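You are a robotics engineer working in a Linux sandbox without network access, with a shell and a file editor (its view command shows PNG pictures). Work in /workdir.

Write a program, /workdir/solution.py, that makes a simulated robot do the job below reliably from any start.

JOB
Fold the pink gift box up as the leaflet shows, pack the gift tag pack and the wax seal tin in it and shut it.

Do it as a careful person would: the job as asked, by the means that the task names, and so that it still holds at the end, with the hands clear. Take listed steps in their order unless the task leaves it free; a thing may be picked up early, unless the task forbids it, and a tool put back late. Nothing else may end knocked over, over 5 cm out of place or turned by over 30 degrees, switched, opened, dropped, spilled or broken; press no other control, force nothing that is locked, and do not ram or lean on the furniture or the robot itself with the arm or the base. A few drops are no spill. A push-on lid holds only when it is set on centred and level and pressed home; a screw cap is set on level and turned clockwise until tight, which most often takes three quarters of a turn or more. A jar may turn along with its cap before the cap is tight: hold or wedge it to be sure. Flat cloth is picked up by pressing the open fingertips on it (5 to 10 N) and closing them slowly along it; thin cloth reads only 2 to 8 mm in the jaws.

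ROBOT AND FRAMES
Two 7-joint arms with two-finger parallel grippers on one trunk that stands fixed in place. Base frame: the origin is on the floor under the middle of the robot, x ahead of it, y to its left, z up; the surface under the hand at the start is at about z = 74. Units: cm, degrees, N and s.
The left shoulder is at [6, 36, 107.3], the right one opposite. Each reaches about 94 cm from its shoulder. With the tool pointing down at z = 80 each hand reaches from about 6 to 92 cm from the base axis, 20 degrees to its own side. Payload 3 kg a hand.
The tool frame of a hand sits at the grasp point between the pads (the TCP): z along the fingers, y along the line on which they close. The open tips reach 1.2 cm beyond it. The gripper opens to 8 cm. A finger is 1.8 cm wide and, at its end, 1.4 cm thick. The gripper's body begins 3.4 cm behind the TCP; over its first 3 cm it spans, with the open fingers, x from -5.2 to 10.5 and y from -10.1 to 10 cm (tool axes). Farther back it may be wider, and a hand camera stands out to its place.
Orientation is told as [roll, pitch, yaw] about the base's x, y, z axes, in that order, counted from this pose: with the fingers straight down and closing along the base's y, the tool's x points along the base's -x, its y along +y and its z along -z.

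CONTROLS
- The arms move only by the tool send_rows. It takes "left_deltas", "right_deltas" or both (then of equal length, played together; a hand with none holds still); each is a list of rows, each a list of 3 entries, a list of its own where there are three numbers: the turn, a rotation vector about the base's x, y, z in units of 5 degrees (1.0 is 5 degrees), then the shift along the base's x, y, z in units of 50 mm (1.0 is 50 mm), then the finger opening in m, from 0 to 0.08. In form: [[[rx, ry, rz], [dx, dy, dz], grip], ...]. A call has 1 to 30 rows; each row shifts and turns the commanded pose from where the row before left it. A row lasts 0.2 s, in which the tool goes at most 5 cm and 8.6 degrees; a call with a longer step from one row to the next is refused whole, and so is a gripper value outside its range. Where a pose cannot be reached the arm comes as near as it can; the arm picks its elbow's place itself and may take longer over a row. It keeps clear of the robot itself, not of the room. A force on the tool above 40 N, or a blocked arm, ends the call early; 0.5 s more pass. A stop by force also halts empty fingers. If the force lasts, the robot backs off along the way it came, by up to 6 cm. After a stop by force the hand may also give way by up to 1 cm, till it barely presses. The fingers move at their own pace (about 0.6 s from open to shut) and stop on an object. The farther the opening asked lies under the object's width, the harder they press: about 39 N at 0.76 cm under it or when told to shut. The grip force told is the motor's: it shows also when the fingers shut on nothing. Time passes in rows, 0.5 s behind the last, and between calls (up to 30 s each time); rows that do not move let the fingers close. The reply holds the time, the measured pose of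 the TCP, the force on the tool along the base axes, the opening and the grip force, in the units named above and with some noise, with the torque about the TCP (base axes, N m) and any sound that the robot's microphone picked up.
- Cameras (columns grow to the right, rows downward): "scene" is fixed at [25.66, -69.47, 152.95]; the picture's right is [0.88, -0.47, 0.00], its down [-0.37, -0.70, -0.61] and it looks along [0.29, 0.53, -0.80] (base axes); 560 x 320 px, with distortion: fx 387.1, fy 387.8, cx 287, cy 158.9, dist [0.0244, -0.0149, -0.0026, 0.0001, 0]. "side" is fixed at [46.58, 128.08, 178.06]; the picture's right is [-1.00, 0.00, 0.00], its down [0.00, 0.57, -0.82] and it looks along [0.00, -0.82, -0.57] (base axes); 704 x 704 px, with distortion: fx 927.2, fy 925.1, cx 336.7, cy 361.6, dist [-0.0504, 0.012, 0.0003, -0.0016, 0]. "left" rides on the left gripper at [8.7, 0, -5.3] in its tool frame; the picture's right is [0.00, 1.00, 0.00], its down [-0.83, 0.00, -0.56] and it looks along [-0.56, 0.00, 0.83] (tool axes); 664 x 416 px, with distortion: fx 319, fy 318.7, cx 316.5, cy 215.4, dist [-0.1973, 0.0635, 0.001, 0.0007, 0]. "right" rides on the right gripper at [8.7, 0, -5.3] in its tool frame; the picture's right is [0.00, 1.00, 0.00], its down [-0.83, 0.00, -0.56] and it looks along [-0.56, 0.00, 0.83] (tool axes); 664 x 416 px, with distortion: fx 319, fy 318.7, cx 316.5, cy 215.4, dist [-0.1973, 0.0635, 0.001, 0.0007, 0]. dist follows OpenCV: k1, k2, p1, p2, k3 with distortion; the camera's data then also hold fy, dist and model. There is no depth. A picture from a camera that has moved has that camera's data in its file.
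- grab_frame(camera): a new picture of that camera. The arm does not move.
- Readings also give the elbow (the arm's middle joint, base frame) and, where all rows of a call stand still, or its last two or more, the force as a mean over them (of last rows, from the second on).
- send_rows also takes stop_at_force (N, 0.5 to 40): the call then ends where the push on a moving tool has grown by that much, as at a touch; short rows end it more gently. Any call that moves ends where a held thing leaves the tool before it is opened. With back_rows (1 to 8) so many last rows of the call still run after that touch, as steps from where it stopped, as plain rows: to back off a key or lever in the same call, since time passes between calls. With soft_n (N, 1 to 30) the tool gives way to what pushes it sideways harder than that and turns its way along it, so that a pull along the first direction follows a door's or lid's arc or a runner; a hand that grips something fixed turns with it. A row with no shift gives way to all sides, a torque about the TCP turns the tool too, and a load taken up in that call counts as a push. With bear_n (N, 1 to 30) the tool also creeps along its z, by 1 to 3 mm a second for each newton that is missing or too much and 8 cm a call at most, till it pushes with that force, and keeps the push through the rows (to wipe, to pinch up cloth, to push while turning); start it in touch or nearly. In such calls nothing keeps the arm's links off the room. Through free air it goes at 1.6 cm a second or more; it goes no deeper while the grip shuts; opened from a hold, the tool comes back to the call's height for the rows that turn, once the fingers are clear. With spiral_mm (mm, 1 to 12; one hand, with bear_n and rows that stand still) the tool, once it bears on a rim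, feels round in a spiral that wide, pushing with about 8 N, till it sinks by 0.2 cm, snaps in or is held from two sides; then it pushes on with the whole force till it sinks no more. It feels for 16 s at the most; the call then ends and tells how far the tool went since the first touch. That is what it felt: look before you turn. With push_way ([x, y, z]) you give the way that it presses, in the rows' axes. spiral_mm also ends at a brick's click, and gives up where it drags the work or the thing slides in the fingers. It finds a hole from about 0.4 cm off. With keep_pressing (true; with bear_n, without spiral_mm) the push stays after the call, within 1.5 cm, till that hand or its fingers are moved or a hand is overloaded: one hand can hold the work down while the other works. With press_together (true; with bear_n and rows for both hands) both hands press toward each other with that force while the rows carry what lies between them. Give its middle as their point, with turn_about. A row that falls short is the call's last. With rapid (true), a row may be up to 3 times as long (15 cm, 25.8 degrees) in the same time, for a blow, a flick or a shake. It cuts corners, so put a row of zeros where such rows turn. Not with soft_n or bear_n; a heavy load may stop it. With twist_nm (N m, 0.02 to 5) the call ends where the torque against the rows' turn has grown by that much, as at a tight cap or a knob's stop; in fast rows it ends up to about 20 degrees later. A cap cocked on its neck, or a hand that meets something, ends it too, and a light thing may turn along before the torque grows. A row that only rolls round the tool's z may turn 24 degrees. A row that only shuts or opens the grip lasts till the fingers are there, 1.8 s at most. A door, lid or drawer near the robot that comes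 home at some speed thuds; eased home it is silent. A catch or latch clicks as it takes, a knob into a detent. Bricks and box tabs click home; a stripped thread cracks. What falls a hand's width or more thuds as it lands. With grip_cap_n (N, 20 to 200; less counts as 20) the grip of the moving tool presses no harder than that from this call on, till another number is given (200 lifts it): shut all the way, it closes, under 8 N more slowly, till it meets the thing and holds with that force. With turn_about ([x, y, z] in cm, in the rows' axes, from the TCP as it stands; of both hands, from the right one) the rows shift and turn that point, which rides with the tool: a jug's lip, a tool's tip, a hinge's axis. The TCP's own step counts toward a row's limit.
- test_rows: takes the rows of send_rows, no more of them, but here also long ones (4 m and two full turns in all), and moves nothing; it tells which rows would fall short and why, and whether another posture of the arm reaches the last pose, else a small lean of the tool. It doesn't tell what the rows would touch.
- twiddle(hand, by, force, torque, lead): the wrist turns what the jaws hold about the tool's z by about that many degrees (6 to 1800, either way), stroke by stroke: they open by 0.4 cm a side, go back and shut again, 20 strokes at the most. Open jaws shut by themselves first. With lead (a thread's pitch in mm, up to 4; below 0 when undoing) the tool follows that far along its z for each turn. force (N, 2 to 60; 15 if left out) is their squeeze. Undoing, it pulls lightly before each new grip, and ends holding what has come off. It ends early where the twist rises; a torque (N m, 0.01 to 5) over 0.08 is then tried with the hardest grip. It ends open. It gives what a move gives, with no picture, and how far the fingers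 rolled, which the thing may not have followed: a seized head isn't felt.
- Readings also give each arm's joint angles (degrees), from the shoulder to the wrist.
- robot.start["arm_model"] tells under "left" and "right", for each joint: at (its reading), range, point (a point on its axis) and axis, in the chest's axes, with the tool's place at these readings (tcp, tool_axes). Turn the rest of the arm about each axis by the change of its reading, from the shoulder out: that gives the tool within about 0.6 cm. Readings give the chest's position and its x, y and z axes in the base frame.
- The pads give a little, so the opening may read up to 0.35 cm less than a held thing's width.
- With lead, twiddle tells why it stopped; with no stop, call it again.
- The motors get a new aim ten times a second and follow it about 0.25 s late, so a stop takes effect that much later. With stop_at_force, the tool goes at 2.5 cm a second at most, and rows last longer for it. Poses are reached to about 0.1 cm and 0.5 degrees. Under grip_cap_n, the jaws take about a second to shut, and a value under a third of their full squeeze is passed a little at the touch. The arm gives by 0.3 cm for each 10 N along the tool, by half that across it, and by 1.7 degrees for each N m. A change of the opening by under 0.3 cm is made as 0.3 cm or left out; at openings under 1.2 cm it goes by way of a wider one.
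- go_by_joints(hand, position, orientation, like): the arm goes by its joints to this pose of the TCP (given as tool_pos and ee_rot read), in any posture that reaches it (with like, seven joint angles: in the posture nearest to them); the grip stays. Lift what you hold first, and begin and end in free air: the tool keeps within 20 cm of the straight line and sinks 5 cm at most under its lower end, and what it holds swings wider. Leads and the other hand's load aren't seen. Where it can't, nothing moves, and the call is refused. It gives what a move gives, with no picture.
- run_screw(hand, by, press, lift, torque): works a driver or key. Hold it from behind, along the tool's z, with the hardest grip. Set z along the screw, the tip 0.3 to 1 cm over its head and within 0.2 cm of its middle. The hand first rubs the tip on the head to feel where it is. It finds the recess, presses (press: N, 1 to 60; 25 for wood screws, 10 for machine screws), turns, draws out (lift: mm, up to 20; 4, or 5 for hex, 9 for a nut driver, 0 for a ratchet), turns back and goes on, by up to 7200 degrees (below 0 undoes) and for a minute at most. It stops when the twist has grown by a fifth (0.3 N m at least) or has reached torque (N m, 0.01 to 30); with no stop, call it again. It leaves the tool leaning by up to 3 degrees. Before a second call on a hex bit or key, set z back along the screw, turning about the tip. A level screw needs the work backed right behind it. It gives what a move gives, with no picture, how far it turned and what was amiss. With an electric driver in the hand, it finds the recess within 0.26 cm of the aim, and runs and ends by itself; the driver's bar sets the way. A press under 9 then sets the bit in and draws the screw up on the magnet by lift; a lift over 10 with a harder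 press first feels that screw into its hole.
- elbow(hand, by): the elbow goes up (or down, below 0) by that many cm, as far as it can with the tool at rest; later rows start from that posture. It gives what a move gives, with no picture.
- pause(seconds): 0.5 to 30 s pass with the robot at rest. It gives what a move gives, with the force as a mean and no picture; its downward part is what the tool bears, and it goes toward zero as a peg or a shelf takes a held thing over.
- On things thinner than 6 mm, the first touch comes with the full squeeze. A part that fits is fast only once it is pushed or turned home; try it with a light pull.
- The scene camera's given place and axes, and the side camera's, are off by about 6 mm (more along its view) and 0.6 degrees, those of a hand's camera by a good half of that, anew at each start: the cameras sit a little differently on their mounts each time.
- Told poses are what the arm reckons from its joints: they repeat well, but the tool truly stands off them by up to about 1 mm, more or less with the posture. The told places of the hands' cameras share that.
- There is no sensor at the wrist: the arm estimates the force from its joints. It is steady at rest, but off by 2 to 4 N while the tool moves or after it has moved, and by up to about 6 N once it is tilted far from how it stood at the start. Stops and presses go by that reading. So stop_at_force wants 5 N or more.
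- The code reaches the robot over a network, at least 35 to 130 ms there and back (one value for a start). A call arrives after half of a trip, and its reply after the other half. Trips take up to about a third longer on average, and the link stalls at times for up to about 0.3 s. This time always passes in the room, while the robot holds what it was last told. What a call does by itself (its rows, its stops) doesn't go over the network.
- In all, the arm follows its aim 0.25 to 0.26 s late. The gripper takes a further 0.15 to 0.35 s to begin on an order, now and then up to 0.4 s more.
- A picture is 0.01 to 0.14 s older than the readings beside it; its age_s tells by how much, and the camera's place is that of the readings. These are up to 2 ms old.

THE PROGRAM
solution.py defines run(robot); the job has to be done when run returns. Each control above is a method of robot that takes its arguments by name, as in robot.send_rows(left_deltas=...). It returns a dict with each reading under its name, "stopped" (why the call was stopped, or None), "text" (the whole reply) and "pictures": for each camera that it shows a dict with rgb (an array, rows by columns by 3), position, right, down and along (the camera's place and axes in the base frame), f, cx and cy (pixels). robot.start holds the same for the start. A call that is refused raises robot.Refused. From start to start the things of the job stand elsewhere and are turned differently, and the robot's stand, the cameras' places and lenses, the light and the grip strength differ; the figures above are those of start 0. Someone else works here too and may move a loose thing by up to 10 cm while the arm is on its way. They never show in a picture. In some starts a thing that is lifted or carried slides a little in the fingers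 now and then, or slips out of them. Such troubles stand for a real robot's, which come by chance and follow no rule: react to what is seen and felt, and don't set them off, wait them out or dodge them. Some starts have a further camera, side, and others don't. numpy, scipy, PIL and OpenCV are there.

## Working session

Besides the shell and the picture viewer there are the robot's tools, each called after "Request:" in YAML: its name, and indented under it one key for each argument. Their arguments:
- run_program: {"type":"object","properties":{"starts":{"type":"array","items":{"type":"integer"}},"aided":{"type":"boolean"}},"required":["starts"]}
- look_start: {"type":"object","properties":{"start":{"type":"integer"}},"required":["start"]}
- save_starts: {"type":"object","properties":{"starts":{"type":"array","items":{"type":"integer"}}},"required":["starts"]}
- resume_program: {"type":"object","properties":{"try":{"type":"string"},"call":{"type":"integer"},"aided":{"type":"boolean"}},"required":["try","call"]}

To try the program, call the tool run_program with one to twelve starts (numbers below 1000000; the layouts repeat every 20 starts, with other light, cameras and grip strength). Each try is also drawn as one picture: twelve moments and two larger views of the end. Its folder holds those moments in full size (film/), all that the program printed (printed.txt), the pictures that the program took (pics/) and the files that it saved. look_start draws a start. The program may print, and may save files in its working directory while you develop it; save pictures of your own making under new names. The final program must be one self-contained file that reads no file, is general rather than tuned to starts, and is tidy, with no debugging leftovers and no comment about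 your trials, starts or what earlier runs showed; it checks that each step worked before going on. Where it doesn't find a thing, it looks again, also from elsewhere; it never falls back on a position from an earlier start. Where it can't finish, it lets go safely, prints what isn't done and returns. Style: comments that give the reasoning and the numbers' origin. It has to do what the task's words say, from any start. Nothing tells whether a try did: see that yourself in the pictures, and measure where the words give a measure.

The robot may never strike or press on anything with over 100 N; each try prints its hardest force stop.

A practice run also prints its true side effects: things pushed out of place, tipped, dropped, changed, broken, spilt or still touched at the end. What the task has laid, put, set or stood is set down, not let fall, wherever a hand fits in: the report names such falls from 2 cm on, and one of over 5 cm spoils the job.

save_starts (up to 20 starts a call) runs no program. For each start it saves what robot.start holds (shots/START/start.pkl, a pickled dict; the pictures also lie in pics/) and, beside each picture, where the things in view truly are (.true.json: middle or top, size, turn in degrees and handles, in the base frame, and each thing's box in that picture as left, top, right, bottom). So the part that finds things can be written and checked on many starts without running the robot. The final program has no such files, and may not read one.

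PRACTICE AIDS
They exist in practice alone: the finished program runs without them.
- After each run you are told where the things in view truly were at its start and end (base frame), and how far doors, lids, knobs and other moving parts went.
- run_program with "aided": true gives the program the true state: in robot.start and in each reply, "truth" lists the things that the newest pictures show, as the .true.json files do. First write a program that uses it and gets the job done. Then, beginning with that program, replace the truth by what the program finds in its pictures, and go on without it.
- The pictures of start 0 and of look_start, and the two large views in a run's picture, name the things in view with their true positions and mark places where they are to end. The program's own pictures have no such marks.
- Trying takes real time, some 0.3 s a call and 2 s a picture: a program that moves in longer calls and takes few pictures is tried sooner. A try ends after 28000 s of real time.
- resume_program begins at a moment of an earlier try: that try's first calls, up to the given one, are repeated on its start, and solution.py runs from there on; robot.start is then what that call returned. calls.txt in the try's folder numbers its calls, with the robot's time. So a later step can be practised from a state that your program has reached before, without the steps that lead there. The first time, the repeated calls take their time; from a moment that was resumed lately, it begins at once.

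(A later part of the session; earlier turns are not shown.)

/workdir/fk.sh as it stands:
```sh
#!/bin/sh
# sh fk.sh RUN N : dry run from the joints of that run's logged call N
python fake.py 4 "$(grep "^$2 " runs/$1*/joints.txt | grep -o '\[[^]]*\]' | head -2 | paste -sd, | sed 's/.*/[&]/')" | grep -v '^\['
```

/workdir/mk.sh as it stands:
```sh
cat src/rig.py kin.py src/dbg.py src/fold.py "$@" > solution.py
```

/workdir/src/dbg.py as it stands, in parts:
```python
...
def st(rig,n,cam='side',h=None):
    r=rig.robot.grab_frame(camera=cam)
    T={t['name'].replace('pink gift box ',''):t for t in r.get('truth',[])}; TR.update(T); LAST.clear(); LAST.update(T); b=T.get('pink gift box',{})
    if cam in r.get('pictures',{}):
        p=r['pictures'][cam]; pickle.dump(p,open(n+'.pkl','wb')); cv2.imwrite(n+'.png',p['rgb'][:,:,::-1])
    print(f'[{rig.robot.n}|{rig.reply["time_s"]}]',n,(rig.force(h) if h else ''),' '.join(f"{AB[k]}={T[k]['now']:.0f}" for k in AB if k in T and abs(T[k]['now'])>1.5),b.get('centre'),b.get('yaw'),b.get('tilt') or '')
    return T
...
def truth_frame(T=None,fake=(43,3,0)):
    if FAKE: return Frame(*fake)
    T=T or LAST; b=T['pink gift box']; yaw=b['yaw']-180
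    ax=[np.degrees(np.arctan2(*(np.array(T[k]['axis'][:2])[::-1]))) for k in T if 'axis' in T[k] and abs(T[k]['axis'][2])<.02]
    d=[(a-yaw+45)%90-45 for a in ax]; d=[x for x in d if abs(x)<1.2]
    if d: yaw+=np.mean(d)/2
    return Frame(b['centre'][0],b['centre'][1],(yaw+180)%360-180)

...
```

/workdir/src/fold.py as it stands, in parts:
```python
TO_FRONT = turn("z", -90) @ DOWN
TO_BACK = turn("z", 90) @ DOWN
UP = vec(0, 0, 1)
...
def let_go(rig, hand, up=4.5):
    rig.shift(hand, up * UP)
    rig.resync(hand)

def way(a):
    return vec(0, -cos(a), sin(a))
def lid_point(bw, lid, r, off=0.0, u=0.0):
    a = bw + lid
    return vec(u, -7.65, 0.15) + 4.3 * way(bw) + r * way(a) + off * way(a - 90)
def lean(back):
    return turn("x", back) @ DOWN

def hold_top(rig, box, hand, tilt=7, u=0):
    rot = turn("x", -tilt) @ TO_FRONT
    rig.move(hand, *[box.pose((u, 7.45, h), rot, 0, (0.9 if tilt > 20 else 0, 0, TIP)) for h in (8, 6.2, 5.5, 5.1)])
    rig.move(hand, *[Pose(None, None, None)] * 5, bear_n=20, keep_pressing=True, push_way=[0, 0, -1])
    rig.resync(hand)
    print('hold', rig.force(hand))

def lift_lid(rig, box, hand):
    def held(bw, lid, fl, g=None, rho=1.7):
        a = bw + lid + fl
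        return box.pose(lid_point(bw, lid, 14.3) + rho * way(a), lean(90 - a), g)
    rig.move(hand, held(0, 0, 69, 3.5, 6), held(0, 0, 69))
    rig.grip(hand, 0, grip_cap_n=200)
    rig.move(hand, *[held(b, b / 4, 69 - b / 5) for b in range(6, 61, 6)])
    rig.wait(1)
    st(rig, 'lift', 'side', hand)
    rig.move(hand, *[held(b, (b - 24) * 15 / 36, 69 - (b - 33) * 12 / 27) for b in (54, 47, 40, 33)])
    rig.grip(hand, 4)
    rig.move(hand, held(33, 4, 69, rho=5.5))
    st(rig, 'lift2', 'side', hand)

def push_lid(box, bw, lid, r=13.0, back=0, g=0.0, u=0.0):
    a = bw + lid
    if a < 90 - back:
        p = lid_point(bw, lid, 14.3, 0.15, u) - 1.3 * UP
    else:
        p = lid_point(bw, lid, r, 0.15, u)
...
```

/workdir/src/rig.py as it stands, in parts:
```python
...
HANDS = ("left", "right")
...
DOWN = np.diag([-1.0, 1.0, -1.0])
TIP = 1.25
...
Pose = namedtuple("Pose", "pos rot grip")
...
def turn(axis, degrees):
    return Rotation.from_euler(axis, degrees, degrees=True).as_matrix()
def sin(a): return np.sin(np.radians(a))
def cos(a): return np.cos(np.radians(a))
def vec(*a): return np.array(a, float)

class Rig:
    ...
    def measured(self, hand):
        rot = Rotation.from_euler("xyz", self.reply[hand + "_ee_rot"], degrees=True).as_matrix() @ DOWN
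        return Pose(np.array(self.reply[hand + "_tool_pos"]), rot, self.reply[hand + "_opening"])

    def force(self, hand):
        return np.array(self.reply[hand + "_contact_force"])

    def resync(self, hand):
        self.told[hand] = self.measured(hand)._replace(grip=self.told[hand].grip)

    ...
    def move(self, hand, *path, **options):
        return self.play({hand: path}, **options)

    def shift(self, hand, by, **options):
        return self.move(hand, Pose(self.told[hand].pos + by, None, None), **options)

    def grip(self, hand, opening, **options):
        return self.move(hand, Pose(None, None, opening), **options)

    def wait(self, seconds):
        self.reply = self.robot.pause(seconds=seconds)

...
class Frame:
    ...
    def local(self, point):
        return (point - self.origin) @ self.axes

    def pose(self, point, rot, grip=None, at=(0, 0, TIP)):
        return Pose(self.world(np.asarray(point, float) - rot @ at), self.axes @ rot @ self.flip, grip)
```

Request:
resume_program:
  try: "048_start4"
  call: 229
  aided: true

```text
start 4: the program ran to its end; ended at 347 s after 23 calls; force stops 1, the hardest at 47 N; side effects: gift box roll is still touched; gift box lid is still touched; gift box flap is still touched; picture: runs/049_start4/film.png
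truly, at the start (base frame, cm): pink gift box middle [47.8, -7.8, 74.1], turned -180.0 degrees; gift tag pack middle [37.2, 15.1, 74.8], turned -24.0 degrees; pink gift box inside top [47.8, -8.0, 74.3], turned -180.0 degrees; wax seal tin middle [51.5, 15.2, 74.8], turned -75.0 degrees; pink gift box back wall middle [47.8, -17.6, 74.1], turned to -0.0 degrees (shut 90.0, open 0.0); pink gift box lid middle [47.9, -26.9, 74.1], turned to 0.0 degrees (shut 90.0, open 0.0); pink gift box left back ear middle [58.1, -17.5, 74.1], turned to 0.0 degrees (shut 90.0, open 0.0); pink gift box left lid wing middle [57.2, -27.1, 74.1], turned to 0.0 degrees (shut 90.0, open 0.0); pink gift box right back ear middle [37.5, -17.6, 74.1], turned to 0.0 degrees (shut 90.0, open 0.0); pink gift box right lid wing middle [38.6, -27.3, 74.1], turned to 0.0 degrees (shut 90.0, open 0.0); pink gift box lid flap middle [48.0, -35.8, 74.1], turned to 0.0 degrees (shut 90.0, open 0.0); pink gift box left side middle [58.1, -7.7, 74.1], turned to 0.0 degrees (shut 90.0, open 0.0); pink gift box right side middle [37.4, -7.9, 74.1], turned to 0.0 degrees (shut 90.0, open 0.0); pink gift box front wall middle [47.7, 2.0, 74.1], turned to -0.0 degrees (shut 90.0, open 0.0); pink gift box left front ear middle [58.0, 2.3, 74.1], turned to -0.0 degrees (shut 90.0, open 0.0); pink gift box wall top middle [47.7, 4.5, 74.1], turned to -0.0 degrees (shut 90.0, open 0.0)
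truly, at the end (base frame, cm): pink gift box middle [44.1, 19.0, 74.1], turned -179.0 degrees; gift tag pack middle [44.0, 40.0, 74.8], turned 90.0 degrees; wax seal tin middle [55.0, 38.0, 74.8], turned -75.0 degrees; pink gift box wall top middle [44.0, 26.4, 78.5], turned to 79.3 degrees (shut 90.0, open 0.0); pink gift box lid flap middle [44.1, 18.2, 89.0], turned to 74.7 degrees (shut 90.0, open 0.0); pink gift box inner wall middle [44.0, 26.0, 76.5], turned to 99.6 degrees (shut 90.0, open 0.0); pink gift box front wall middle [44.0, 26.7, 76.3], turned to 89.6 degrees (shut 90.0, open 0.0); pink gift box right front ear middle [38.5, 26.3, 76.3], turned to 89.6 degrees (shut 90.0, open 0.0); pink gift box lid middle [44.2, 12.7, 83.6], turned to 70.0 degrees (shut 90.0, open 0.0); pink gift box left lid wing middle [51.8, 14.3, 82.9], turned to 94.3 degrees (shut 90.0, open 0.0); pink gift box right lid wing middle [36.6, 14.1, 82.9], turned to 93.4 degrees (shut 90.0, open 0.0); pink gift box left side middle [52.3, 19.2, 76.3], turned to 89.3 degrees (shut 90.0, open 0.0); pink gift box right side middle [35.9, 18.9, 76.3], turned to 89.9 degrees (shut 90.0, open 0.0); pink gift box left back ear middle [50.0, 12.1, 76.3], turned to 97.1 degrees (shut 90.0, open 0.0); pink gift box right back ear middle [38.5, 11.9, 76.3], turned to 95.4 degrees (shut 90.0, open 0.0); pink gift box back wall middle [44.2, 10.1, 75.9], turned to 53.0 degrees (shut 90.0, open 0.0)
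truly, parts that move: pink gift box back wall turns from 90 (shut) to 0 (open) degrees: -0 at the start, -0.2 to 59.2 on the way, 53 at the end; pink gift box lid turns from 90 (shut) to 0 (open) degrees: 0 at the start, 0 to 70.8 on the way, 70 at the end; pink gift box left back ear turns from 90 (shut) to 0 (open) degrees: 0 at the start, 0 to 97.1 on the way, 97.1 at the end; pink gift box left lid wing turns from 90 (shut) to 0 (open) degrees: 0 at the start, 0 to 94.4 on the way, 94.3 at the end; pink gift box right back ear turns from 90 (shut) to 0 (open) degrees: 0 at the start, 0 to 95.5 on the way, 95.4 at the end; pink gift box right lid wing turns from 90 (shut) to 0 (open) degrees: 0 at the start, 0 to 93.6 on the way, 93.4 at the end; pink gift box lid flap turns from 90 (shut) to 0 (open) degrees: 0 at the start, -0.1 to 121.6 on the way, 74.7 at the end; pink gift box left side turns from 90 (shut) to 0 (open) degrees: 0 at the start, 0 to 89.4 on the way, 89.3 at the end
[1|321.5] s7  Ls=89 Rs=90 FW=89 WT=80 IW=99 Lbe=90 Rbe=85 Lw=94 Rw=94 FL=69 [44.0, 18.8, 74.2] -180.0 
  SHORT 2 left 1.1 []
hold [-2.5  1.  19.3]
[10|335.1] lift [-1.6 -1.5 -2.7] Ls=89 Rs=90 FW=90 WT=80 IW=99 Lbe=90 Rbe=87 BW=59 LID=15 Lw=94 Rw=94 FL=58 [44.0, 18.8, 74.2] -180.0 
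[14|339.6] lift2 [-1.8  0.6 -0.8] Ls=89 Rs=90 FW=89 WT=80 IW=99 Lbe=90 Rbe=85 BW=23 LID=2 Lw=94 Rw=94 FL=69 [44.0, 18.8, 74.2] -179.0 
[17|343.7] up [-2.1 -3.6  0.2] Ls=89 FW=89 WT=80 IW=99 Lbe=90 Rbe=87 BW=51 LID=58 Lw=94 Rw=94 FL=72 [44.0, 18.9, 74.2] -179.0 
[19|344.7] l25 [-2.3 -2.   2.1] Ls=89 FW=89 WT=80 IW=99 Lbe=90 Rbe=87 BW=52 LID=66 Lw=94 Rw=94 FL=71 [44.0, 18.9, 74.2] -179.0 
[21|345.6] l35 [ -1.2 -12.9  18.4] Ls=89 FW=91 WT=80 IW=99 Lbe=94 Rbe=91 BW=52 LID=71 Lw=94 Rw=94 FL=82 [44.1, 19.0, 74.1] -179.0 
STOP 22 stopped in row 1 (right hand): the force on the tool passed its limit at 47 N (the readings are from after the
force
[23|346.7] end  Ls=89 FW=90 WT=79 IW=100 Lbe=97 Rbe=95 BW=53 LID=70 Lw=94 Rw=93 FL=75 [44.1, 19.0, 74.1] -179.0
```

```bash
cd /workdir; python - <<'EOF'
s=open('src/fold.py').read()
a=s.index('\ndef way(a)')
s=s[:a]+'''
def way(a):
    return vec(0, -cos(a), sin(a))
def lid_point(bw, lid, r, off=0.0, u=0.0):
    a = bw + lid
    return vec(u, -7.65, 0.15) + 4.3 * way(bw) + r * way(a) + off * way(a - 90)
def lean(back, rot=DOWN):
    return turn("x", back) @ rot

def on_rim(box, tilt, h=4.62, u=-3.5, v=7.8):
    return box.pose((u, v, h), lean(-tilt, TO_FRONT), 0, (0.3, 0, TIP))

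def hold_rim(rig, box, hand):
    rig.move(hand, *[on_rim(box, 40, h) for h in (8, 6.2, 5.5, 5.1)])
    rig.move(hand, *[Pose(None, None, None)] * 5, bear_n=18, keep_pressing=True, push_way=[0, 0, -1])
    print('hold', rig.force(hand), box.local(rig.measured(hand).pos + rig.measured(hand).rot @ (0.3, 0, TIP)))

def lift_lid(rig, box, hand, fl=69):
    def held(bw, lid, fl, g=None, rho=1.7):
        a = bw + lid + fl
        return box.pose(lid_point(bw, lid, 14.3) + rho * way(a), lean(90 - a), g)
    rig.move(hand, held(0, 0, fl, 3.5, 6), held(0, 0, fl))
    rig.grip(hand, 0, grip_cap_n=200)
    rig.move(hand, *[held(78 * k, 22 * k, fl + (42 - fl) * k) for k in np.linspace(0, 1, 13)[1:]])
    rig.wait(2.5)
    st(rig, 'lift', 'side', hand)
    rig.move(hand, *[held(78 - 36 * k, 22 - 10 * k, 42 + (fl - 42) * k) for k in np.linspace(0, 1, 6)[1:]])
    rig.grip(hand, 4)
    rig.move(hand, held(42, 12, fl, rho=5.5))
    st(rig, 'lift2', 'side', hand)

def push_lid(box, bw, lid, r, back=38, u=3.0):
    return box.pose(lid_point(bw, lid, r, 0.15, u), lean(back, TO_BACK), 0, (-0.9, 0, TIP))
'''
open('src/fold.py','w').write(s)
EOF
cat > src/e2.py <<'EOF'
def go(rig):
    st(rig,'s7'); box=truth_frame(fake=(44,19,0)); rig.told['right']=rig.told['right']._replace(grip=0)
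    let_go(rig,'left',6.5)
    rig.move('left',box.pose((-3.5,7,9),turn('x',-7)@TO_FRONT,0))
    hold_rim(rig,box,'left')
    lift_lid(rig,box,'right')
    rig.move('right',box.pose((3,-22,22),DOWN,0),box.pose((3,-30,18),lean(20,TO_BACK)),box.pose((3,-27,9),lean(38,TO_BACK)))
    for bw,lid,r in [(28,4,10.3),(40,6,10.3),(50,8,10.4),(60,10,10.5),(70,12,10.6),(80,15,10.8),(90,20,11),(90,30,11.2),(90,40,11.4),(90,50,11.5),(90,58,11.6),(90,64,11.7)]:
        rig.move('right',push_lid(box,bw,lid,r))
        if bw>=60: st(rig,f'l{bw+lid}','side','right')
EOF
sh mk.sh src/e2.py; sh fk.sh 048 13 | grep gap
```

```text
      call 2 ['left'] gap (0.9, (8, 14), (8, 6)) ikerr 0.00
      call 8 ['right'] gap (1.6, (8, 15), (8, 13)) ikerr 0.02
```

Request:
resume_program:
  try: "048_start4"
  call: 229
  aided: true

```text
start 4: the program ran to its end; ended at 358 s after 36 calls; force stops 0; side effects: gift box front is still touched; gift box roll is still touched; gift box lid is still touched; picture: runs/050_start4/film.png
truly, at the start (base frame, cm): pink gift box middle [47.8, -7.8, 74.1], turned -180.0 degrees; gift tag pack middle [37.2, 15.1, 74.8], turned -24.0 degrees; pink gift box inside top [47.8, -8.0, 74.3], turned -180.0 degrees; wax seal tin middle [51.5, 15.2, 74.8], turned -75.0 degrees; pink gift box back wall middle [47.8, -17.6, 74.1], turned to -0.0 degrees (shut 90.0, open 0.0); pink gift box lid middle [47.9, -26.9, 74.1], turned to 0.0 degrees (shut 90.0, open 0.0); pink gift box left back ear middle [58.1, -17.5, 74.1], turned to 0.0 degrees (shut 90.0, open 0.0); pink gift box left lid wing middle [57.2, -27.1, 74.1], turned to 0.0 degrees (shut 90.0, open 0.0); pink gift box right back ear middle [37.5, -17.6, 74.1], turned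 to 0.0 degrees (shut 90.0, open 0.0); pink gift box right lid wing middle [38.6, -27.3, 74.1], turned to 0.0 degrees (shut 90.0, open 0.0); pink gift box lid flap middle [48.0, -35.8, 74.1], turned to 0.0 degrees (shut 90.0, open 0.0); pink gift box left side middle [58.1, -7.7, 74.1], turned to 0.0 degrees (shut 90.0, open 0.0); pink gift box right side middle [37.4, -7.9, 74.1], turned to 0.0 degrees (shut 90.0, open 0.0); pink gift box front wall middle [47.7, 2.0, 74.1], turned to -0.0 degrees (shut 90.0, open 0.0); pink gift box left front ear middle [58.0, 2.3, 74.1], turned to -0.0 degrees (shut 90.0, open 0.0); pink gift box wall top middle [47.7, 4.5, 74.1], turned to -0.0 degrees (shut 90.0, open 0.0)
truly, at the end (base frame, cm): pink gift box middle [44.1, 18.6, 74.2], turned -179.0 degrees; gift tag pack middle [44.0, 40.0, 74.8], turned 90.0 degrees; wax seal tin middle [55.0, 38.0, 74.8], turned -75.0 degrees; pink gift box wall top middle [44.0, 26.0, 78.5], turned to 79.4 degrees (shut 90.0, open 0.0); pink gift box front wall middle [44.0, 26.3, 76.3], turned to 90.3 degrees (shut 90.0, open 0.0); pink gift box lid middle [44.1, 17.6, 81.5], turned to 64.5 degrees (shut 90.0, open 0.0); pink gift box inner wall middle [44.0, 25.6, 76.4], turned to 99.5 degrees (shut 90.0, open 0.0); pink gift box lid flap middle [44.0, 25.3, 83.3], turned to 68.8 degrees (shut 90.0, open 0.0); pink gift box left lid wing middle [51.7, 18.6, 80.2], turned to 94.4 degrees (shut 90.0, open 0.0); pink gift box left side middle [52.3, 18.8, 76.4], turned to 89.3 degrees (shut 90.0, open 0.0); pink gift box right lid wing middle [36.5, 18.4, 80.2], turned to 93.6 degrees (shut 90.0, open 0.0); pink gift box right side middle [35.9, 18.5, 76.4], turned to 89.9 degrees (shut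 90.0, open 0.0); pink gift box left back ear middle [49.9, 11.4, 76.4], turned to 90.3 degrees (shut 90.0, open 0.0); pink gift box back wall middle [44.2, 11.0, 76.4], turned to 90.6 degrees (shut 90.0, open 0.0); pink gift box right back ear middle [38.5, 11.3, 76.4], turned to 90.1 degrees (shut 90.0, open 0.0); iron type holder middle [69.0, 9.0, 75.0], turned -90.0 degrees
truly, parts that move: pink gift box back wall turns from 90 (shut) to 0 (open) degrees: -0 at the start, -0.1 to 90.6 on the way, 90.6 at the end; pink gift box lid turns from 90 (shut) to 0 (open) degrees: 0 at the start, 0 to 64.5 on the way, 64.5 at the end; pink gift box left back ear turns from 90 (shut) to 0 (open) degrees: 0 at the start, 0 to 90.3 on the way, 90.3 at the end; pink gift box left lid wing turns from 90 (shut) to 0 (open) degrees: 0 at the start, 0 to 94.4 on the way, 94.4 at the end; pink gift box right back ear turns from 90 (shut) to 0 (open) degrees: 0 at the start, 0 to 90.2 on the way, 90.1 at the end; pink gift box right lid wing turns from 90 (shut) to 0 (open) degrees: 0 at the start, 0 to 93.6 on the way, 93.6 at the end; pink gift box lid flap turns from 90 (shut) to 0 (open) degrees: 0 at the start, 0 to 82.7 on the way, 68.8 at the end; pink gift box left side turns from 90 (shut) to 0 (open) degrees: 0 at the start, 0 to 89.4 on the way, 89.3 at the end
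[1|321.5] s7  Ls=89 Rs=90 FW=89 WT=80 IW=99 Lbe=90 Rbe=85 Lw=94 Rw=94 FL=69 [44.0, 18.8, 74.2] -180.0 
  SHORT 2 left 1.1 []
hold [-1.8  1.6 16.3] [-3.48  7.82  4.45]
[10|337.2] lift [ 0.2 -1.1 -3.8] Ls=89 Rs=90 FW=90 WT=80 IW=99 Lbe=90 Rbe=89 BW=84 LID=13 Lw=94 Rw=94 FL=45 [44.1, 18.7, 74.1] -179.0 
[14|341.2] lift2 [-2.6  0.6 -1.3] Ls=89 Rs=90 FW=90 WT=79 IW=100 Lbe=90 Rbe=85 BW=38 LID=2 Lw=94 Rw=94 FL=69 [44.0, 18.7, 74.1] -179.0 
[20|349.0] l70 [-2.2 -2.2 -3.3] Ls=89 Rs=90 FW=91 WT=79 IW=100 Lbe=90 Rbe=88 BW=63 LID=6 Lw=94 Rw=94 FL=69 [44.0, 18.7, 74.2] -179.0 
[22|350.0] l82 [-1.5 -2.1 -0.8] Ls=89 Rs=90 FW=91 WT=79 IW=100 Lbe=90 Rbe=88 BW=73 LID=7 Lw=94 Rw=94 FL=69 [44.0, 18.7, 74.2] -179.0 
[24|351.1] l95 [-0.7 -3.1 -1.9] Ls=89 Rs=90 FW=91 WT=79 IW=100 Lbe=90 Rbe=89 BW=84 LID=9 Lw=94 Rw=94 FL=69 [44.0, 18.7, 74.1] -179.0 
[26|352.3] l110 [-0.4 -2.8  0.5] Ls=89 Rs=90 FW=91 WT=79 IW=100 Lbe=90 Rbe=90 BW=91 LID=19 Lw=94 Rw=94 FL=69 [44.0, 18.7, 74.2] -179.0 1
[28|353.4] l120 [ 0.7 -3.   0. ] Ls=89 Rs=90 FW=91 WT=79 IW=100 Lbe=90 Rbe=90 BW=91 LID=28 Lw=94 Rw=94 FL=69 [44.1, 18.7, 74.2] -179.0 1
[30|354.3] l130 [ 0.1 -4.9  1. ] Ls=89 Rs=90 FW=91 WT=79 IW=100 Lbe=90 Rbe=90 BW=91 LID=39 Lw=94 Rw=94 FL=69 [44.1, 18.7, 74.3] -179.0 1
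[32|355.4] l140 [-2.6 -5.   1.1] Ls=89 Rs=90 FW=91 WT=79 IW=100 Lbe=90 Rbe=90 BW=91 LID=49 Lw=94 Rw=94 FL=69 [44.1, 18.6, 74.3] -179.0 1
[34|356.6] l148 [ 0.4 -4.4  0.9] Ls=89 Rs=90 FW=90 WT=79 IW=100 Lbe=90 Rbe=90 BW=91 LID=58 Lw=94 Rw=94 FL=69 [44.1, 18.6, 74.2] -179.0 
[36|357.6] l154 [-0.4 -4.1  0.4] Ls=89 Rs=90 FW=90 WT=79 IW=100 Lbe=90 Rbe=90 BW=91 LID=64 Lw=94 Rw=94 FL=69 [44.1, 18.6, 74.2] -179.0
```

```bash
cd /workdir; cat >> src/fold.py <<'EOF'

def pivot(pose, at, by):
    return Pose(pose.pos + pose.rot @ at - by @ pose.rot @ at, by @ pose.rot, None)
EOF
cat > src/e2.py <<'EOF'
def go(rig):
    st(rig,'s7'); box=Frame(44.05,18.7,.5)
    for h in HANDS: rig.told[h]=rig.told[h]._replace(grip=0)
    rig.move('right',push_lid(box,90,69,11.7,35))
    st(rig,'a','side','right')
    for k in range(4):
        p=rig.told['left']
        rig.move('left',*[pivot(p,vec(.3,0,TIP),turn('x',a)) for a in (5,10)],bear_n=18,keep_pressing=True,push_way=[0,0,-1])
        st(rig,f'r{k}','side','left')
    for lid in (72,75,78):
        rig.move('right',push_lid(box,90,lid,11.7,30))
        st(rig,f'l{lid}','side','right')
    rig.move('left',Pose(rig.told['left'].pos+vec(0,.3,1),None,None),Pose(rig.told['left'].pos+vec(0,4,2),None,None),Pose(rig.told['left'].pos+vec(0,8,6),None,None))
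    st(rig,'m','side','right')
    for lid in (82,86,89,91):
        rig.move('right',push_lid(box,90,lid,11.7,10))
        st(rig,f'l{lid}','side','right')
    rig.wait(3)
    rig.shift('right',5*UP); st(rig,'e1'); rig.wait(8); st(rig,'e2')
EOF
sh mk.sh src/e2.py
```

```text
(no output)
```

Request:
resume_program:
  try: "050_start4"
  call: 264
  aided: true

```text
start 4: the program ran to its end; ended at 372 s after 25 calls; force stops 1, the hardest at 44 N; side effects: gift box lid is still touched; picture: runs/051_start4/film.png
truly, at the start (base frame, cm): pink gift box middle [47.8, -7.8, 74.1], turned -180.0 degrees; gift tag pack middle [37.2, 15.1, 74.8], turned -24.0 degrees; pink gift box inside top [47.8, -8.0, 74.3], turned -180.0 degrees; wax seal tin middle [51.5, 15.2, 74.8], turned -75.0 degrees; pink gift box back wall middle [47.8, -17.6, 74.1], turned to -0.0 degrees (shut 90.0, open 0.0); pink gift box lid middle [47.9, -26.9, 74.1], turned to 0.0 degrees (shut 90.0, open 0.0); pink gift box left back ear middle [58.1, -17.5, 74.1], turned to 0.0 degrees (shut 90.0, open 0.0); pink gift box left lid wing middle [57.2, -27.1, 74.1], turned to 0.0 degrees (shut 90.0, open 0.0); pink gift box right back ear middle [37.5, -17.6, 74.1], turned to 0.0 degrees (shut 90.0, open 0.0); pink gift box right lid wing middle [38.6, -27.3, 74.1], turned to 0.0 degrees (shut 90.0, open 0.0); pink gift box lid flap middle [48.0, -35.8, 74.1], turned to 0.0 degrees (shut 90.0, open 0.0); pink gift box left side middle [58.1, -7.7, 74.1], turned to 0.0 degrees (shut 90.0, open 0.0); pink gift box right side middle [37.4, -7.9, 74.1], turned to 0.0 degrees (shut 90.0, open 0.0); pink gift box front wall middle [47.7, 2.0, 74.1], turned to -0.0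 degrees (shut 90.0, open 0.0); pink gift box left front ear middle [58.0, 2.3, 74.1], turned to -0.0 degrees (shut 90.0, open 0.0); pink gift box wall top middle [47.7, 4.5, 74.1], turned to -0.0 degrees (shut 90.0, open 0.0)
truly, at the end (base frame, cm): pink gift box middle [44.3, 18.9, 74.1], turned -179.0 degrees; gift tag pack middle [44.0, 40.0, 74.8], turned 90.0 degrees; wax seal tin middle [55.0, 38.0, 74.8], turned -75.0 degrees; pink gift box lid middle [44.3, 18.2, 80.1], turned to 77.7 degrees (shut 90.0, open 0.0); pink gift box lid flap middle [44.1, 26.1, 80.2], turned to 68.9 degrees (shut 90.0, open 0.0); pink gift box left lid wing middle [51.9, 19.0, 78.5], turned to 94.4 degrees (shut 90.0, open 0.0); pink gift box left side middle [52.4, 19.1, 76.3], turned to 89.6 degrees (shut 90.0, open 0.0); pink gift box right lid wing middle [36.7, 18.7, 78.5], turned to 93.5 degrees (shut 90.0, open 0.0); pink gift box left back ear middle [50.2, 11.8, 76.3], turned to 90.4 degrees (shut 90.0, open 0.0); pink gift box back wall middle [44.5, 11.2, 76.3], turned to 89.4 degrees (shut 90.0, open 0.0); pink gift box right side middle [36.1, 18.7, 76.3], turned to 89.8 degrees (shut 90.0, open 0.0); pink gift box right back ear middle [38.7, 11.4, 76.3], turned to 89.5 degrees (shut 90.0, open 0.0); iron type holder middle [69.0, 9.0, 75.0], turned -90.0 degrees
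truly, parts that move: pink gift box back wall turns from 90 (shut) to 0 (open) degrees: -0 at the start, -0.1 to 90.6 on the way, 89.4 at the end; pink gift box lid turns from 90 (shut) to 0 (open) degrees: 0 at the start, 0 to 78.2 on the way, 77.7 at the end; pink gift box left back ear turns from 90 (shut) to 0 (open) degrees: 0 at the start, 0 to 90.5 on the way, 90.4 at the end; pink gift box left lid wing turns from 90 (shut) to 0 (open) degrees: 0 at the start, 0 to 94.4 on the way, 94.4 at the end; pink gift box right back ear turns from 90 (shut) to 0 (open) degrees: 0 at the start, 0 to 90.2 on the way, 89.5 at the end; pink gift box right lid wing turns from 90 (shut) to 0 (open) degrees: 0 at the start, 0 to 93.6 on the way, 93.5 at the end; pink gift box lid flap turns from 90 (shut) to 0 (open) degrees: 0 at the start, 0 to 95.1 on the way, 68.9 at the end; pink gift box left side turns from 90 (shut) to 0 (open) degrees: 0 at the start, 0 to 89.6 on the way, 89.6 at the end
[1|357.6] s7  Ls=89 Rs=90 FW=90 WT=79 IW=100 Lbe=90 Rbe=90 BW=91 LID=64 Lw=94 Rw=94 FL=69 [44.1, 18.6, 74.2] -179.0 
[3|358.6] a [ 0.5 -3.2  1.7] Ls=89 Rs=90 FW=90 WT=79 IW=100 Lbe=90 Rbe=90 BW=91 LID=71 Lw=94 Rw=94 FL=69 [44.1, 18.6, 74.2] -179.0 
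[5|359.8] r0 [ 1.   9.8 18.8] Ls=89 Rs=90 FW=91 WT=79 IW=100 Lbe=90 Rbe=90 BW=90 LID=70 Lw=94 Rw=94 FL=72 [44.1, 18.6, 74.1] -179.0 
[7|360.9] r1 [-1.7  9.4 22.8] Ls=89 Rs=90 FW=91 WT=79 IW=100 Lbe=90 Rbe=90 BW=90 LID=70 Lw=94 Rw=94 FL=81 [44.1, 18.6, 74.1] -179.0 
[9|362.1] r2 [-2.5 10.9 24.4] Ls=89 Rs=90 FW=91 WT=79 IW=100 Lbe=90 Rbe=90 BW=90 LID=71 Lw=94 Rw=94 FL=88 [44.1, 18.6, 74.1] -179.0 
[11|363.4] r3 [-2.  10.4 21.2] Ls=89 Rs=90 FW=91 WT=84 IW=95 Lbe=90 Rbe=90 BW=90 LID=71 Lw=94 Rw=94 FL=92 [44.1, 18.6, 74.1] -179.0 
[13|364.5] l72 [ 0.3 -1.   0.3] Ls=89 Rs=90 FW=91 WT=86 IW=94 Lbe=90 Rbe=89 BW=88 LID=76 Lw=94 Rw=94 FL=92 [44.1, 18.6, 74.1] -179.0 
[15|365.6] l75 [-1.8 -3.4  8.3] Ls=89 Rs=90 FW=91 WT=87 IW=93 Lbe=90 Rbe=90 BW=89 LID=77 Lw=94 Rw=94 FL=93 [44.1, 18.6, 74.1] -179.0 
[17|366.6] l78 [-4.3 -6.5 16.9] Ls=89 Rs=90 WT=91 IW=90 Lbe=90 Rbe=90 BW=91 LID=76 Lw=94 Rw=94 FL=95 [44.1, 18.6, 74.1] -179.0 
[19|368.1] m [-3.6 -6.5 16.5] Ls=89 Rs=90 FW=89 WT=91 IW=90 Lbe=90 Rbe=90 BW=91 LID=76 Lw=94 Rw=94 FL=93 [44.2, 18.6, 74.1] -179.0 
[21|369.5] l82 [-1.  -5.8 22.1] Ls=89 Rs=90 WT=91 IW=90 Lbe=90 Rbe=90 BW=90 LID=77 Lw=94 Rw=94 FL=92 [44.2, 18.8, 74.1] -179.0 
[23|370.5] l86 [ -5.2 -11.2  34.4] Ls=90 Rs=90 WT=94 IW=86 Lbe=90 Rbe=90 BW=91 LID=76 Lw=94 Rw=94 FL=93 [44.3, 18.8, 74.1] -179.0 
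STOP 24 stopped in row 1 (right hand): the force on the tool passed its limit at 44 N (the readings are from after the
force
[25|371.5] end  Ls=90 Rs=90 WT=93 IW=86 Lbe=90 Rbe=90 BW=89 LID=78 Lw=94 Rw=94 FL=69 [44.3, 18.9, 74.1] -179.0
```

```bash
cd /workdir; cat >> src/fold.py <<'EOF'

def tucker(box, v, h, tilt=15, u=-3.5):
    return box.pose((u, v, h), lean(-tilt, TO_FRONT), 0, (-0.9, 0, TIP))
EOF
cat > src/e2.py <<'EOF'
def go(rig):
    st(rig,'s7'); box=Frame(44.05,18.65,.5)
    for h in HANDS: rig.told[h]=rig.told[h]._replace(grip=0)
    rig.shift('left',vec(0,.6,1.2)); rig.shift('left',vec(0,1.5,0)); rig.resync('left')
    rig.move('left',tucker(box,9,5.8,30))
    rig.move('right',push_lid(box,90,69,11.7,35))
    st(rig,'a','side','right')
    for v,h in [(8.2,5.6),(7.5,5.4),(6.8,5.3),(6.2,5.3),(5.9,5.3)]:
        rig.move('left',tucker(box,v,h))
        st(rig,f'r{v}','side','left')
    for lid in (72,75,78):
        rig.move('right',push_lid(box,90,lid,11.7,30))
        st(rig,f'l{lid}','side','right')
        if rig.force('right')[2]>14: return
    rig.move('left',tucker(box,9,5.6),tucker(box,14,10))
    st(rig,'m','side','right')
    for lid in (82,86,89,91):
        rig.move('right',push_lid(box,90,lid,11.7,10))
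        st(rig,f'l{lid}','side','right')
    rig.wait(3)
    rig.shift('right',5*UP); st(rig,'e1'); rig.wait(8); st(rig,'e2')
EOF
sh mk.sh src/e2.py
```

```text
(no output)
```

Request:
resume_program:
  try: "050_start4"
  call: 264
  aided: true

```text
start 4: the program ran to its end; ended at 389 s after 37 calls; force stops 0; side effects: none; picture: runs/052_start4/film.png
truly, at the start (base frame, cm): pink gift box middle [47.8, -7.8, 74.1], turned -180.0 degrees; gift tag pack middle [37.2, 15.1, 74.8], turned -24.0 degrees; pink gift box inside top [47.8, -8.0, 74.3], turned -180.0 degrees; wax seal tin middle [51.5, 15.2, 74.8], turned -75.0 degrees; pink gift box back wall middle [47.8, -17.6, 74.1], turned to -0.0 degrees (shut 90.0, open 0.0); pink gift box lid middle [47.9, -26.9, 74.1], turned to 0.0 degrees (shut 90.0, open 0.0); pink gift box left back ear middle [58.1, -17.5, 74.1], turned to 0.0 degrees (shut 90.0, open 0.0); pink gift box left lid wing middle [57.2, -27.1, 74.1], turned to 0.0 degrees (shut 90.0, open 0.0); pink gift box right back ear middle [37.5, -17.6, 74.1], turned to 0.0 degrees (shut 90.0, open 0.0); pink gift box right lid wing middle [38.6, -27.3, 74.1], turned to 0.0 degrees (shut 90.0, open 0.0); pink gift box lid flap middle [48.0, -35.8, 74.1], turned to 0.0 degrees (shut 90.0, open 0.0); pink gift box left side middle [58.1, -7.7, 74.1], turned to 0.0 degrees (shut 90.0, open 0.0); pink gift box right side middle [37.4, -7.9, 74.1], turned to 0.0 degrees (shut 90.0, open 0.0); pink gift box front wall middle [47.7, 2.0, 74.1], turned to -0.0 degrees (shut 90.0, open 0.0); pink gift box left front ear middle [58.0, 2.3, 74.1], turned to -0.0 degrees (shut 90.0, open 0.0); pink gift box wall top middle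 [47.7, 4.5, 74.1], turned to -0.0 degrees (shut 90.0, open 0.0)
truly, at the end (base frame, cm): pink gift box middle [44.7, 18.6, 74.1], turned -169.0 degrees; gift tag pack middle [44.0, 40.0, 74.8], turned 90.0 degrees; pink gift box inside top [44.7, 18.4, 74.3], turned -169.0 degrees; wax seal tin middle [55.0, 38.0, 74.8], turned -75.0 degrees; pink gift box lid middle [44.8, 17.9, 78.1], turned to 95.3 degrees (shut 90.0, open 0.0); pink gift box wall top middle [43.3, 25.8, 78.5], turned to 79.2 degrees (shut 90.0, open 0.0); pink gift box inner wall middle [43.3, 25.4, 76.5], turned to 99.7 degrees (shut 90.0, open 0.0); pink gift box left lid wing middle [52.2, 19.6, 76.5], turned to 94.0 degrees (shut 90.0, open 0.0); pink gift box lid flap middle [43.4, 25.0, 76.1], turned to 84.3 degrees (shut 90.0, open 0.0); pink gift box left side middle [52.7, 20.2, 76.3], turned to 89.6 degrees (shut 90.0, open 0.0); pink gift box front wall middle [43.2, 26.1, 76.3], turned to 89.4 degrees (shut 90.0, open 0.0); pink gift box back wall middle [46.2, 11.0, 76.3], turned to 87.3 degrees (shut 90.0, open 0.0); pink gift box right lid wing middle [37.3, 16.6, 76.5], turned to 93.3 degrees (shut 90.0, open 0.0); pink gift box right side middle [36.7, 17.0, 76.3], turned to 89.8 degrees (shut 90.0, open 0.0); iron type holder middle [69.0, 9.0, 75.0], turned -90.0 degrees
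truly, parts that move: pink gift box back wall turns from 90 (shut) to 0 (open) degrees: -0 at the start, -0 to 90.6 on the way, 87.3 at the end; pink gift box lid turns from 90 (shut) to 0 (open) degrees: 0 at the start, 0 to 95.3 on the way, 95.3 at the end; pink gift box left back ear turns from 90 (shut) to 0 (open) degrees: 0 at the start, 0 to 89.3 on the way, 89.3 at the end; pink gift box left lid wing turns from 90 (shut) to 0 (open) degrees: 0 at the start, 0 to 94.4 on the way, 94 at the end; pink gift box right back ear turns from 90 (shut) to 0 (open) degrees: 0 at the start, 0 to 0 on the way, 0 at the end; pink gift box right lid wing turns from 90 (shut) to 0 (open) degrees: 0 at the start, 0 to 93.6 on the way, 93.3 at the end; pink gift box lid flap turns from 90 (shut) to 0 (open) degrees: 0 at the start, 0 to 104.7 on the way, 84.3 at the end; pink gift box left side turns from 90 (shut) to 0 (open) degrees: 0 at the start, 0 to 89.6 on the way, 89.6 at the end
[1|357.6] s7  Ls=89 Rs=90 FW=90 WT=79 IW=100 BW=91 LID=64 Lw=94 Rw=94 FL=69 [44.1, 18.6, 74.2] -179.0 
  SHORT 2 left 0.7 []
  SHORT 3 left 0.6 []
[6|361.2] a [ 0.7 -0.6  1.8] Ls=89 Rs=90 FW=89 WT=79 IW=100 BW=91 LID=71 Lw=94 Rw=94 FL=69 [44.2, 18.8, 74.1] -179.0 
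[8|362.6] r8.2 [ 0.9 -1.2  0.8] Ls=89 Rs=90 FW=89 WT=79 IW=100 BW=90 LID=70 Lw=94 Rw=94 FL=69 [44.2, 18.9, 74.1] -179.0 
[10|363.6] r7.5 [-0.7  0.5 -0.1] Ls=89 Rs=90 FW=89 WT=79 IW=100 BW=90 LID=70 Lw=94 Rw=94 FL=77 [44.2, 18.8, 74.1] -177.0 
[12|364.7] r6.8 [-0.5  2.7 -3.1] Ls=89 Rs=90 FW=89 WT=79 IW=100 BW=91 LID=69 Lw=94 Rw=94 FL=90 [44.3, 18.7, 74.2] -176.0 
[14|365.6] r6.2 [-1.5  2.4 -3.5] Ls=89 Rs=90 FW=89 WT=79 IW=100 BW=91 LID=69 Lw=94 Rw=94 FL=99 [44.3, 18.7, 74.2] -176.0 1
[16|366.6] r5.9 [-1.7  1.6 -3.9] Ls=89 Rs=90 FW=89 WT=79 IW=100 BW=91 LID=69 Lw=94 Rw=94 FL=105 [44.2, 18.7, 74.2] -176.0 1
[18|367.5] l72 [ 0.8 -2.9  1. ] Ls=89 Rs=90 FW=89 WT=79 IW=100 BW=90 LID=73 Lw=94 Rw=94 FL=103 [44.5, 18.5, 74.1] -172.0 
[20|368.5] l75 [ 0.6 -3.2  2.1] Ls=89 Rs=90 FW=89 WT=79 IW=100 BW=91 LID=77 Lw=94 Rw=94 FL=99 [44.6, 18.4, 74.1] -171.0 
[22|369.5] l78 [ 1.7 -2.7  3.4] Ls=89 Rs=90 FW=89 WT=79 IW=100 BW=91 LID=80 Lw=94 Rw=94 FL=96 [44.7, 18.3, 74.1] -169.0 
[24|370.8] m [ 2.1 -0.4  1. ] Ls=89 Rs=90 FW=89 WT=79 IW=100 BW=86 LID=84 Lw=94 Rw=94 FL=91 [44.7, 18.6, 74.1] -169.0 
[26|372.2] l82 [ 1.2 -1.9  1.1] Ls=89 Rs=90 FW=89 WT=79 IW=100 BW=86 LID=86 Lw=94 Rw=94 FL=90 [44.6, 18.6, 74.1] -169.0 
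[28|373.2] l86 [ 0.6 -0.1  3.7] Ls=89 Rs=90 FW=89 WT=79 IW=100 Lbe=89 BW=87 LID=90 Lw=94 Rw=93 FL=88 [44.7, 18.6, 74.1] -169.0 
[30|374.2] l89 [ 0.5 -1.2  3.1] Ls=89 Rs=90 FW=89 WT=79 IW=100 BW=87 LID=94 Lw=94 Rw=93 FL=86 [44.7, 18.6, 74.1] -169.0 
[32|375.1] l91 [ 0.1 -1.6  5.8] Ls=90 Rs=90 FW=89 WT=79 IW=100 BW=88 LID=95 Lw=94 Rw=93 FL=84 [44.7, 18.6, 74.1] -169.0 
[35|379.9] e1  Ls=90 Rs=90 FW=89 WT=79 IW=100 BW=87 LID=95 Lw=94 Rw=93 FL=84 [44.7, 18.6, 74.1] -169.0 
[37|388.6] e2  Ls=90 Rs=90 FW=89 WT=79 IW=100 BW=87 LID=95 Lw=94 Rw=93 FL=84 [44.7, 18.6, 74.1] -169.0
```

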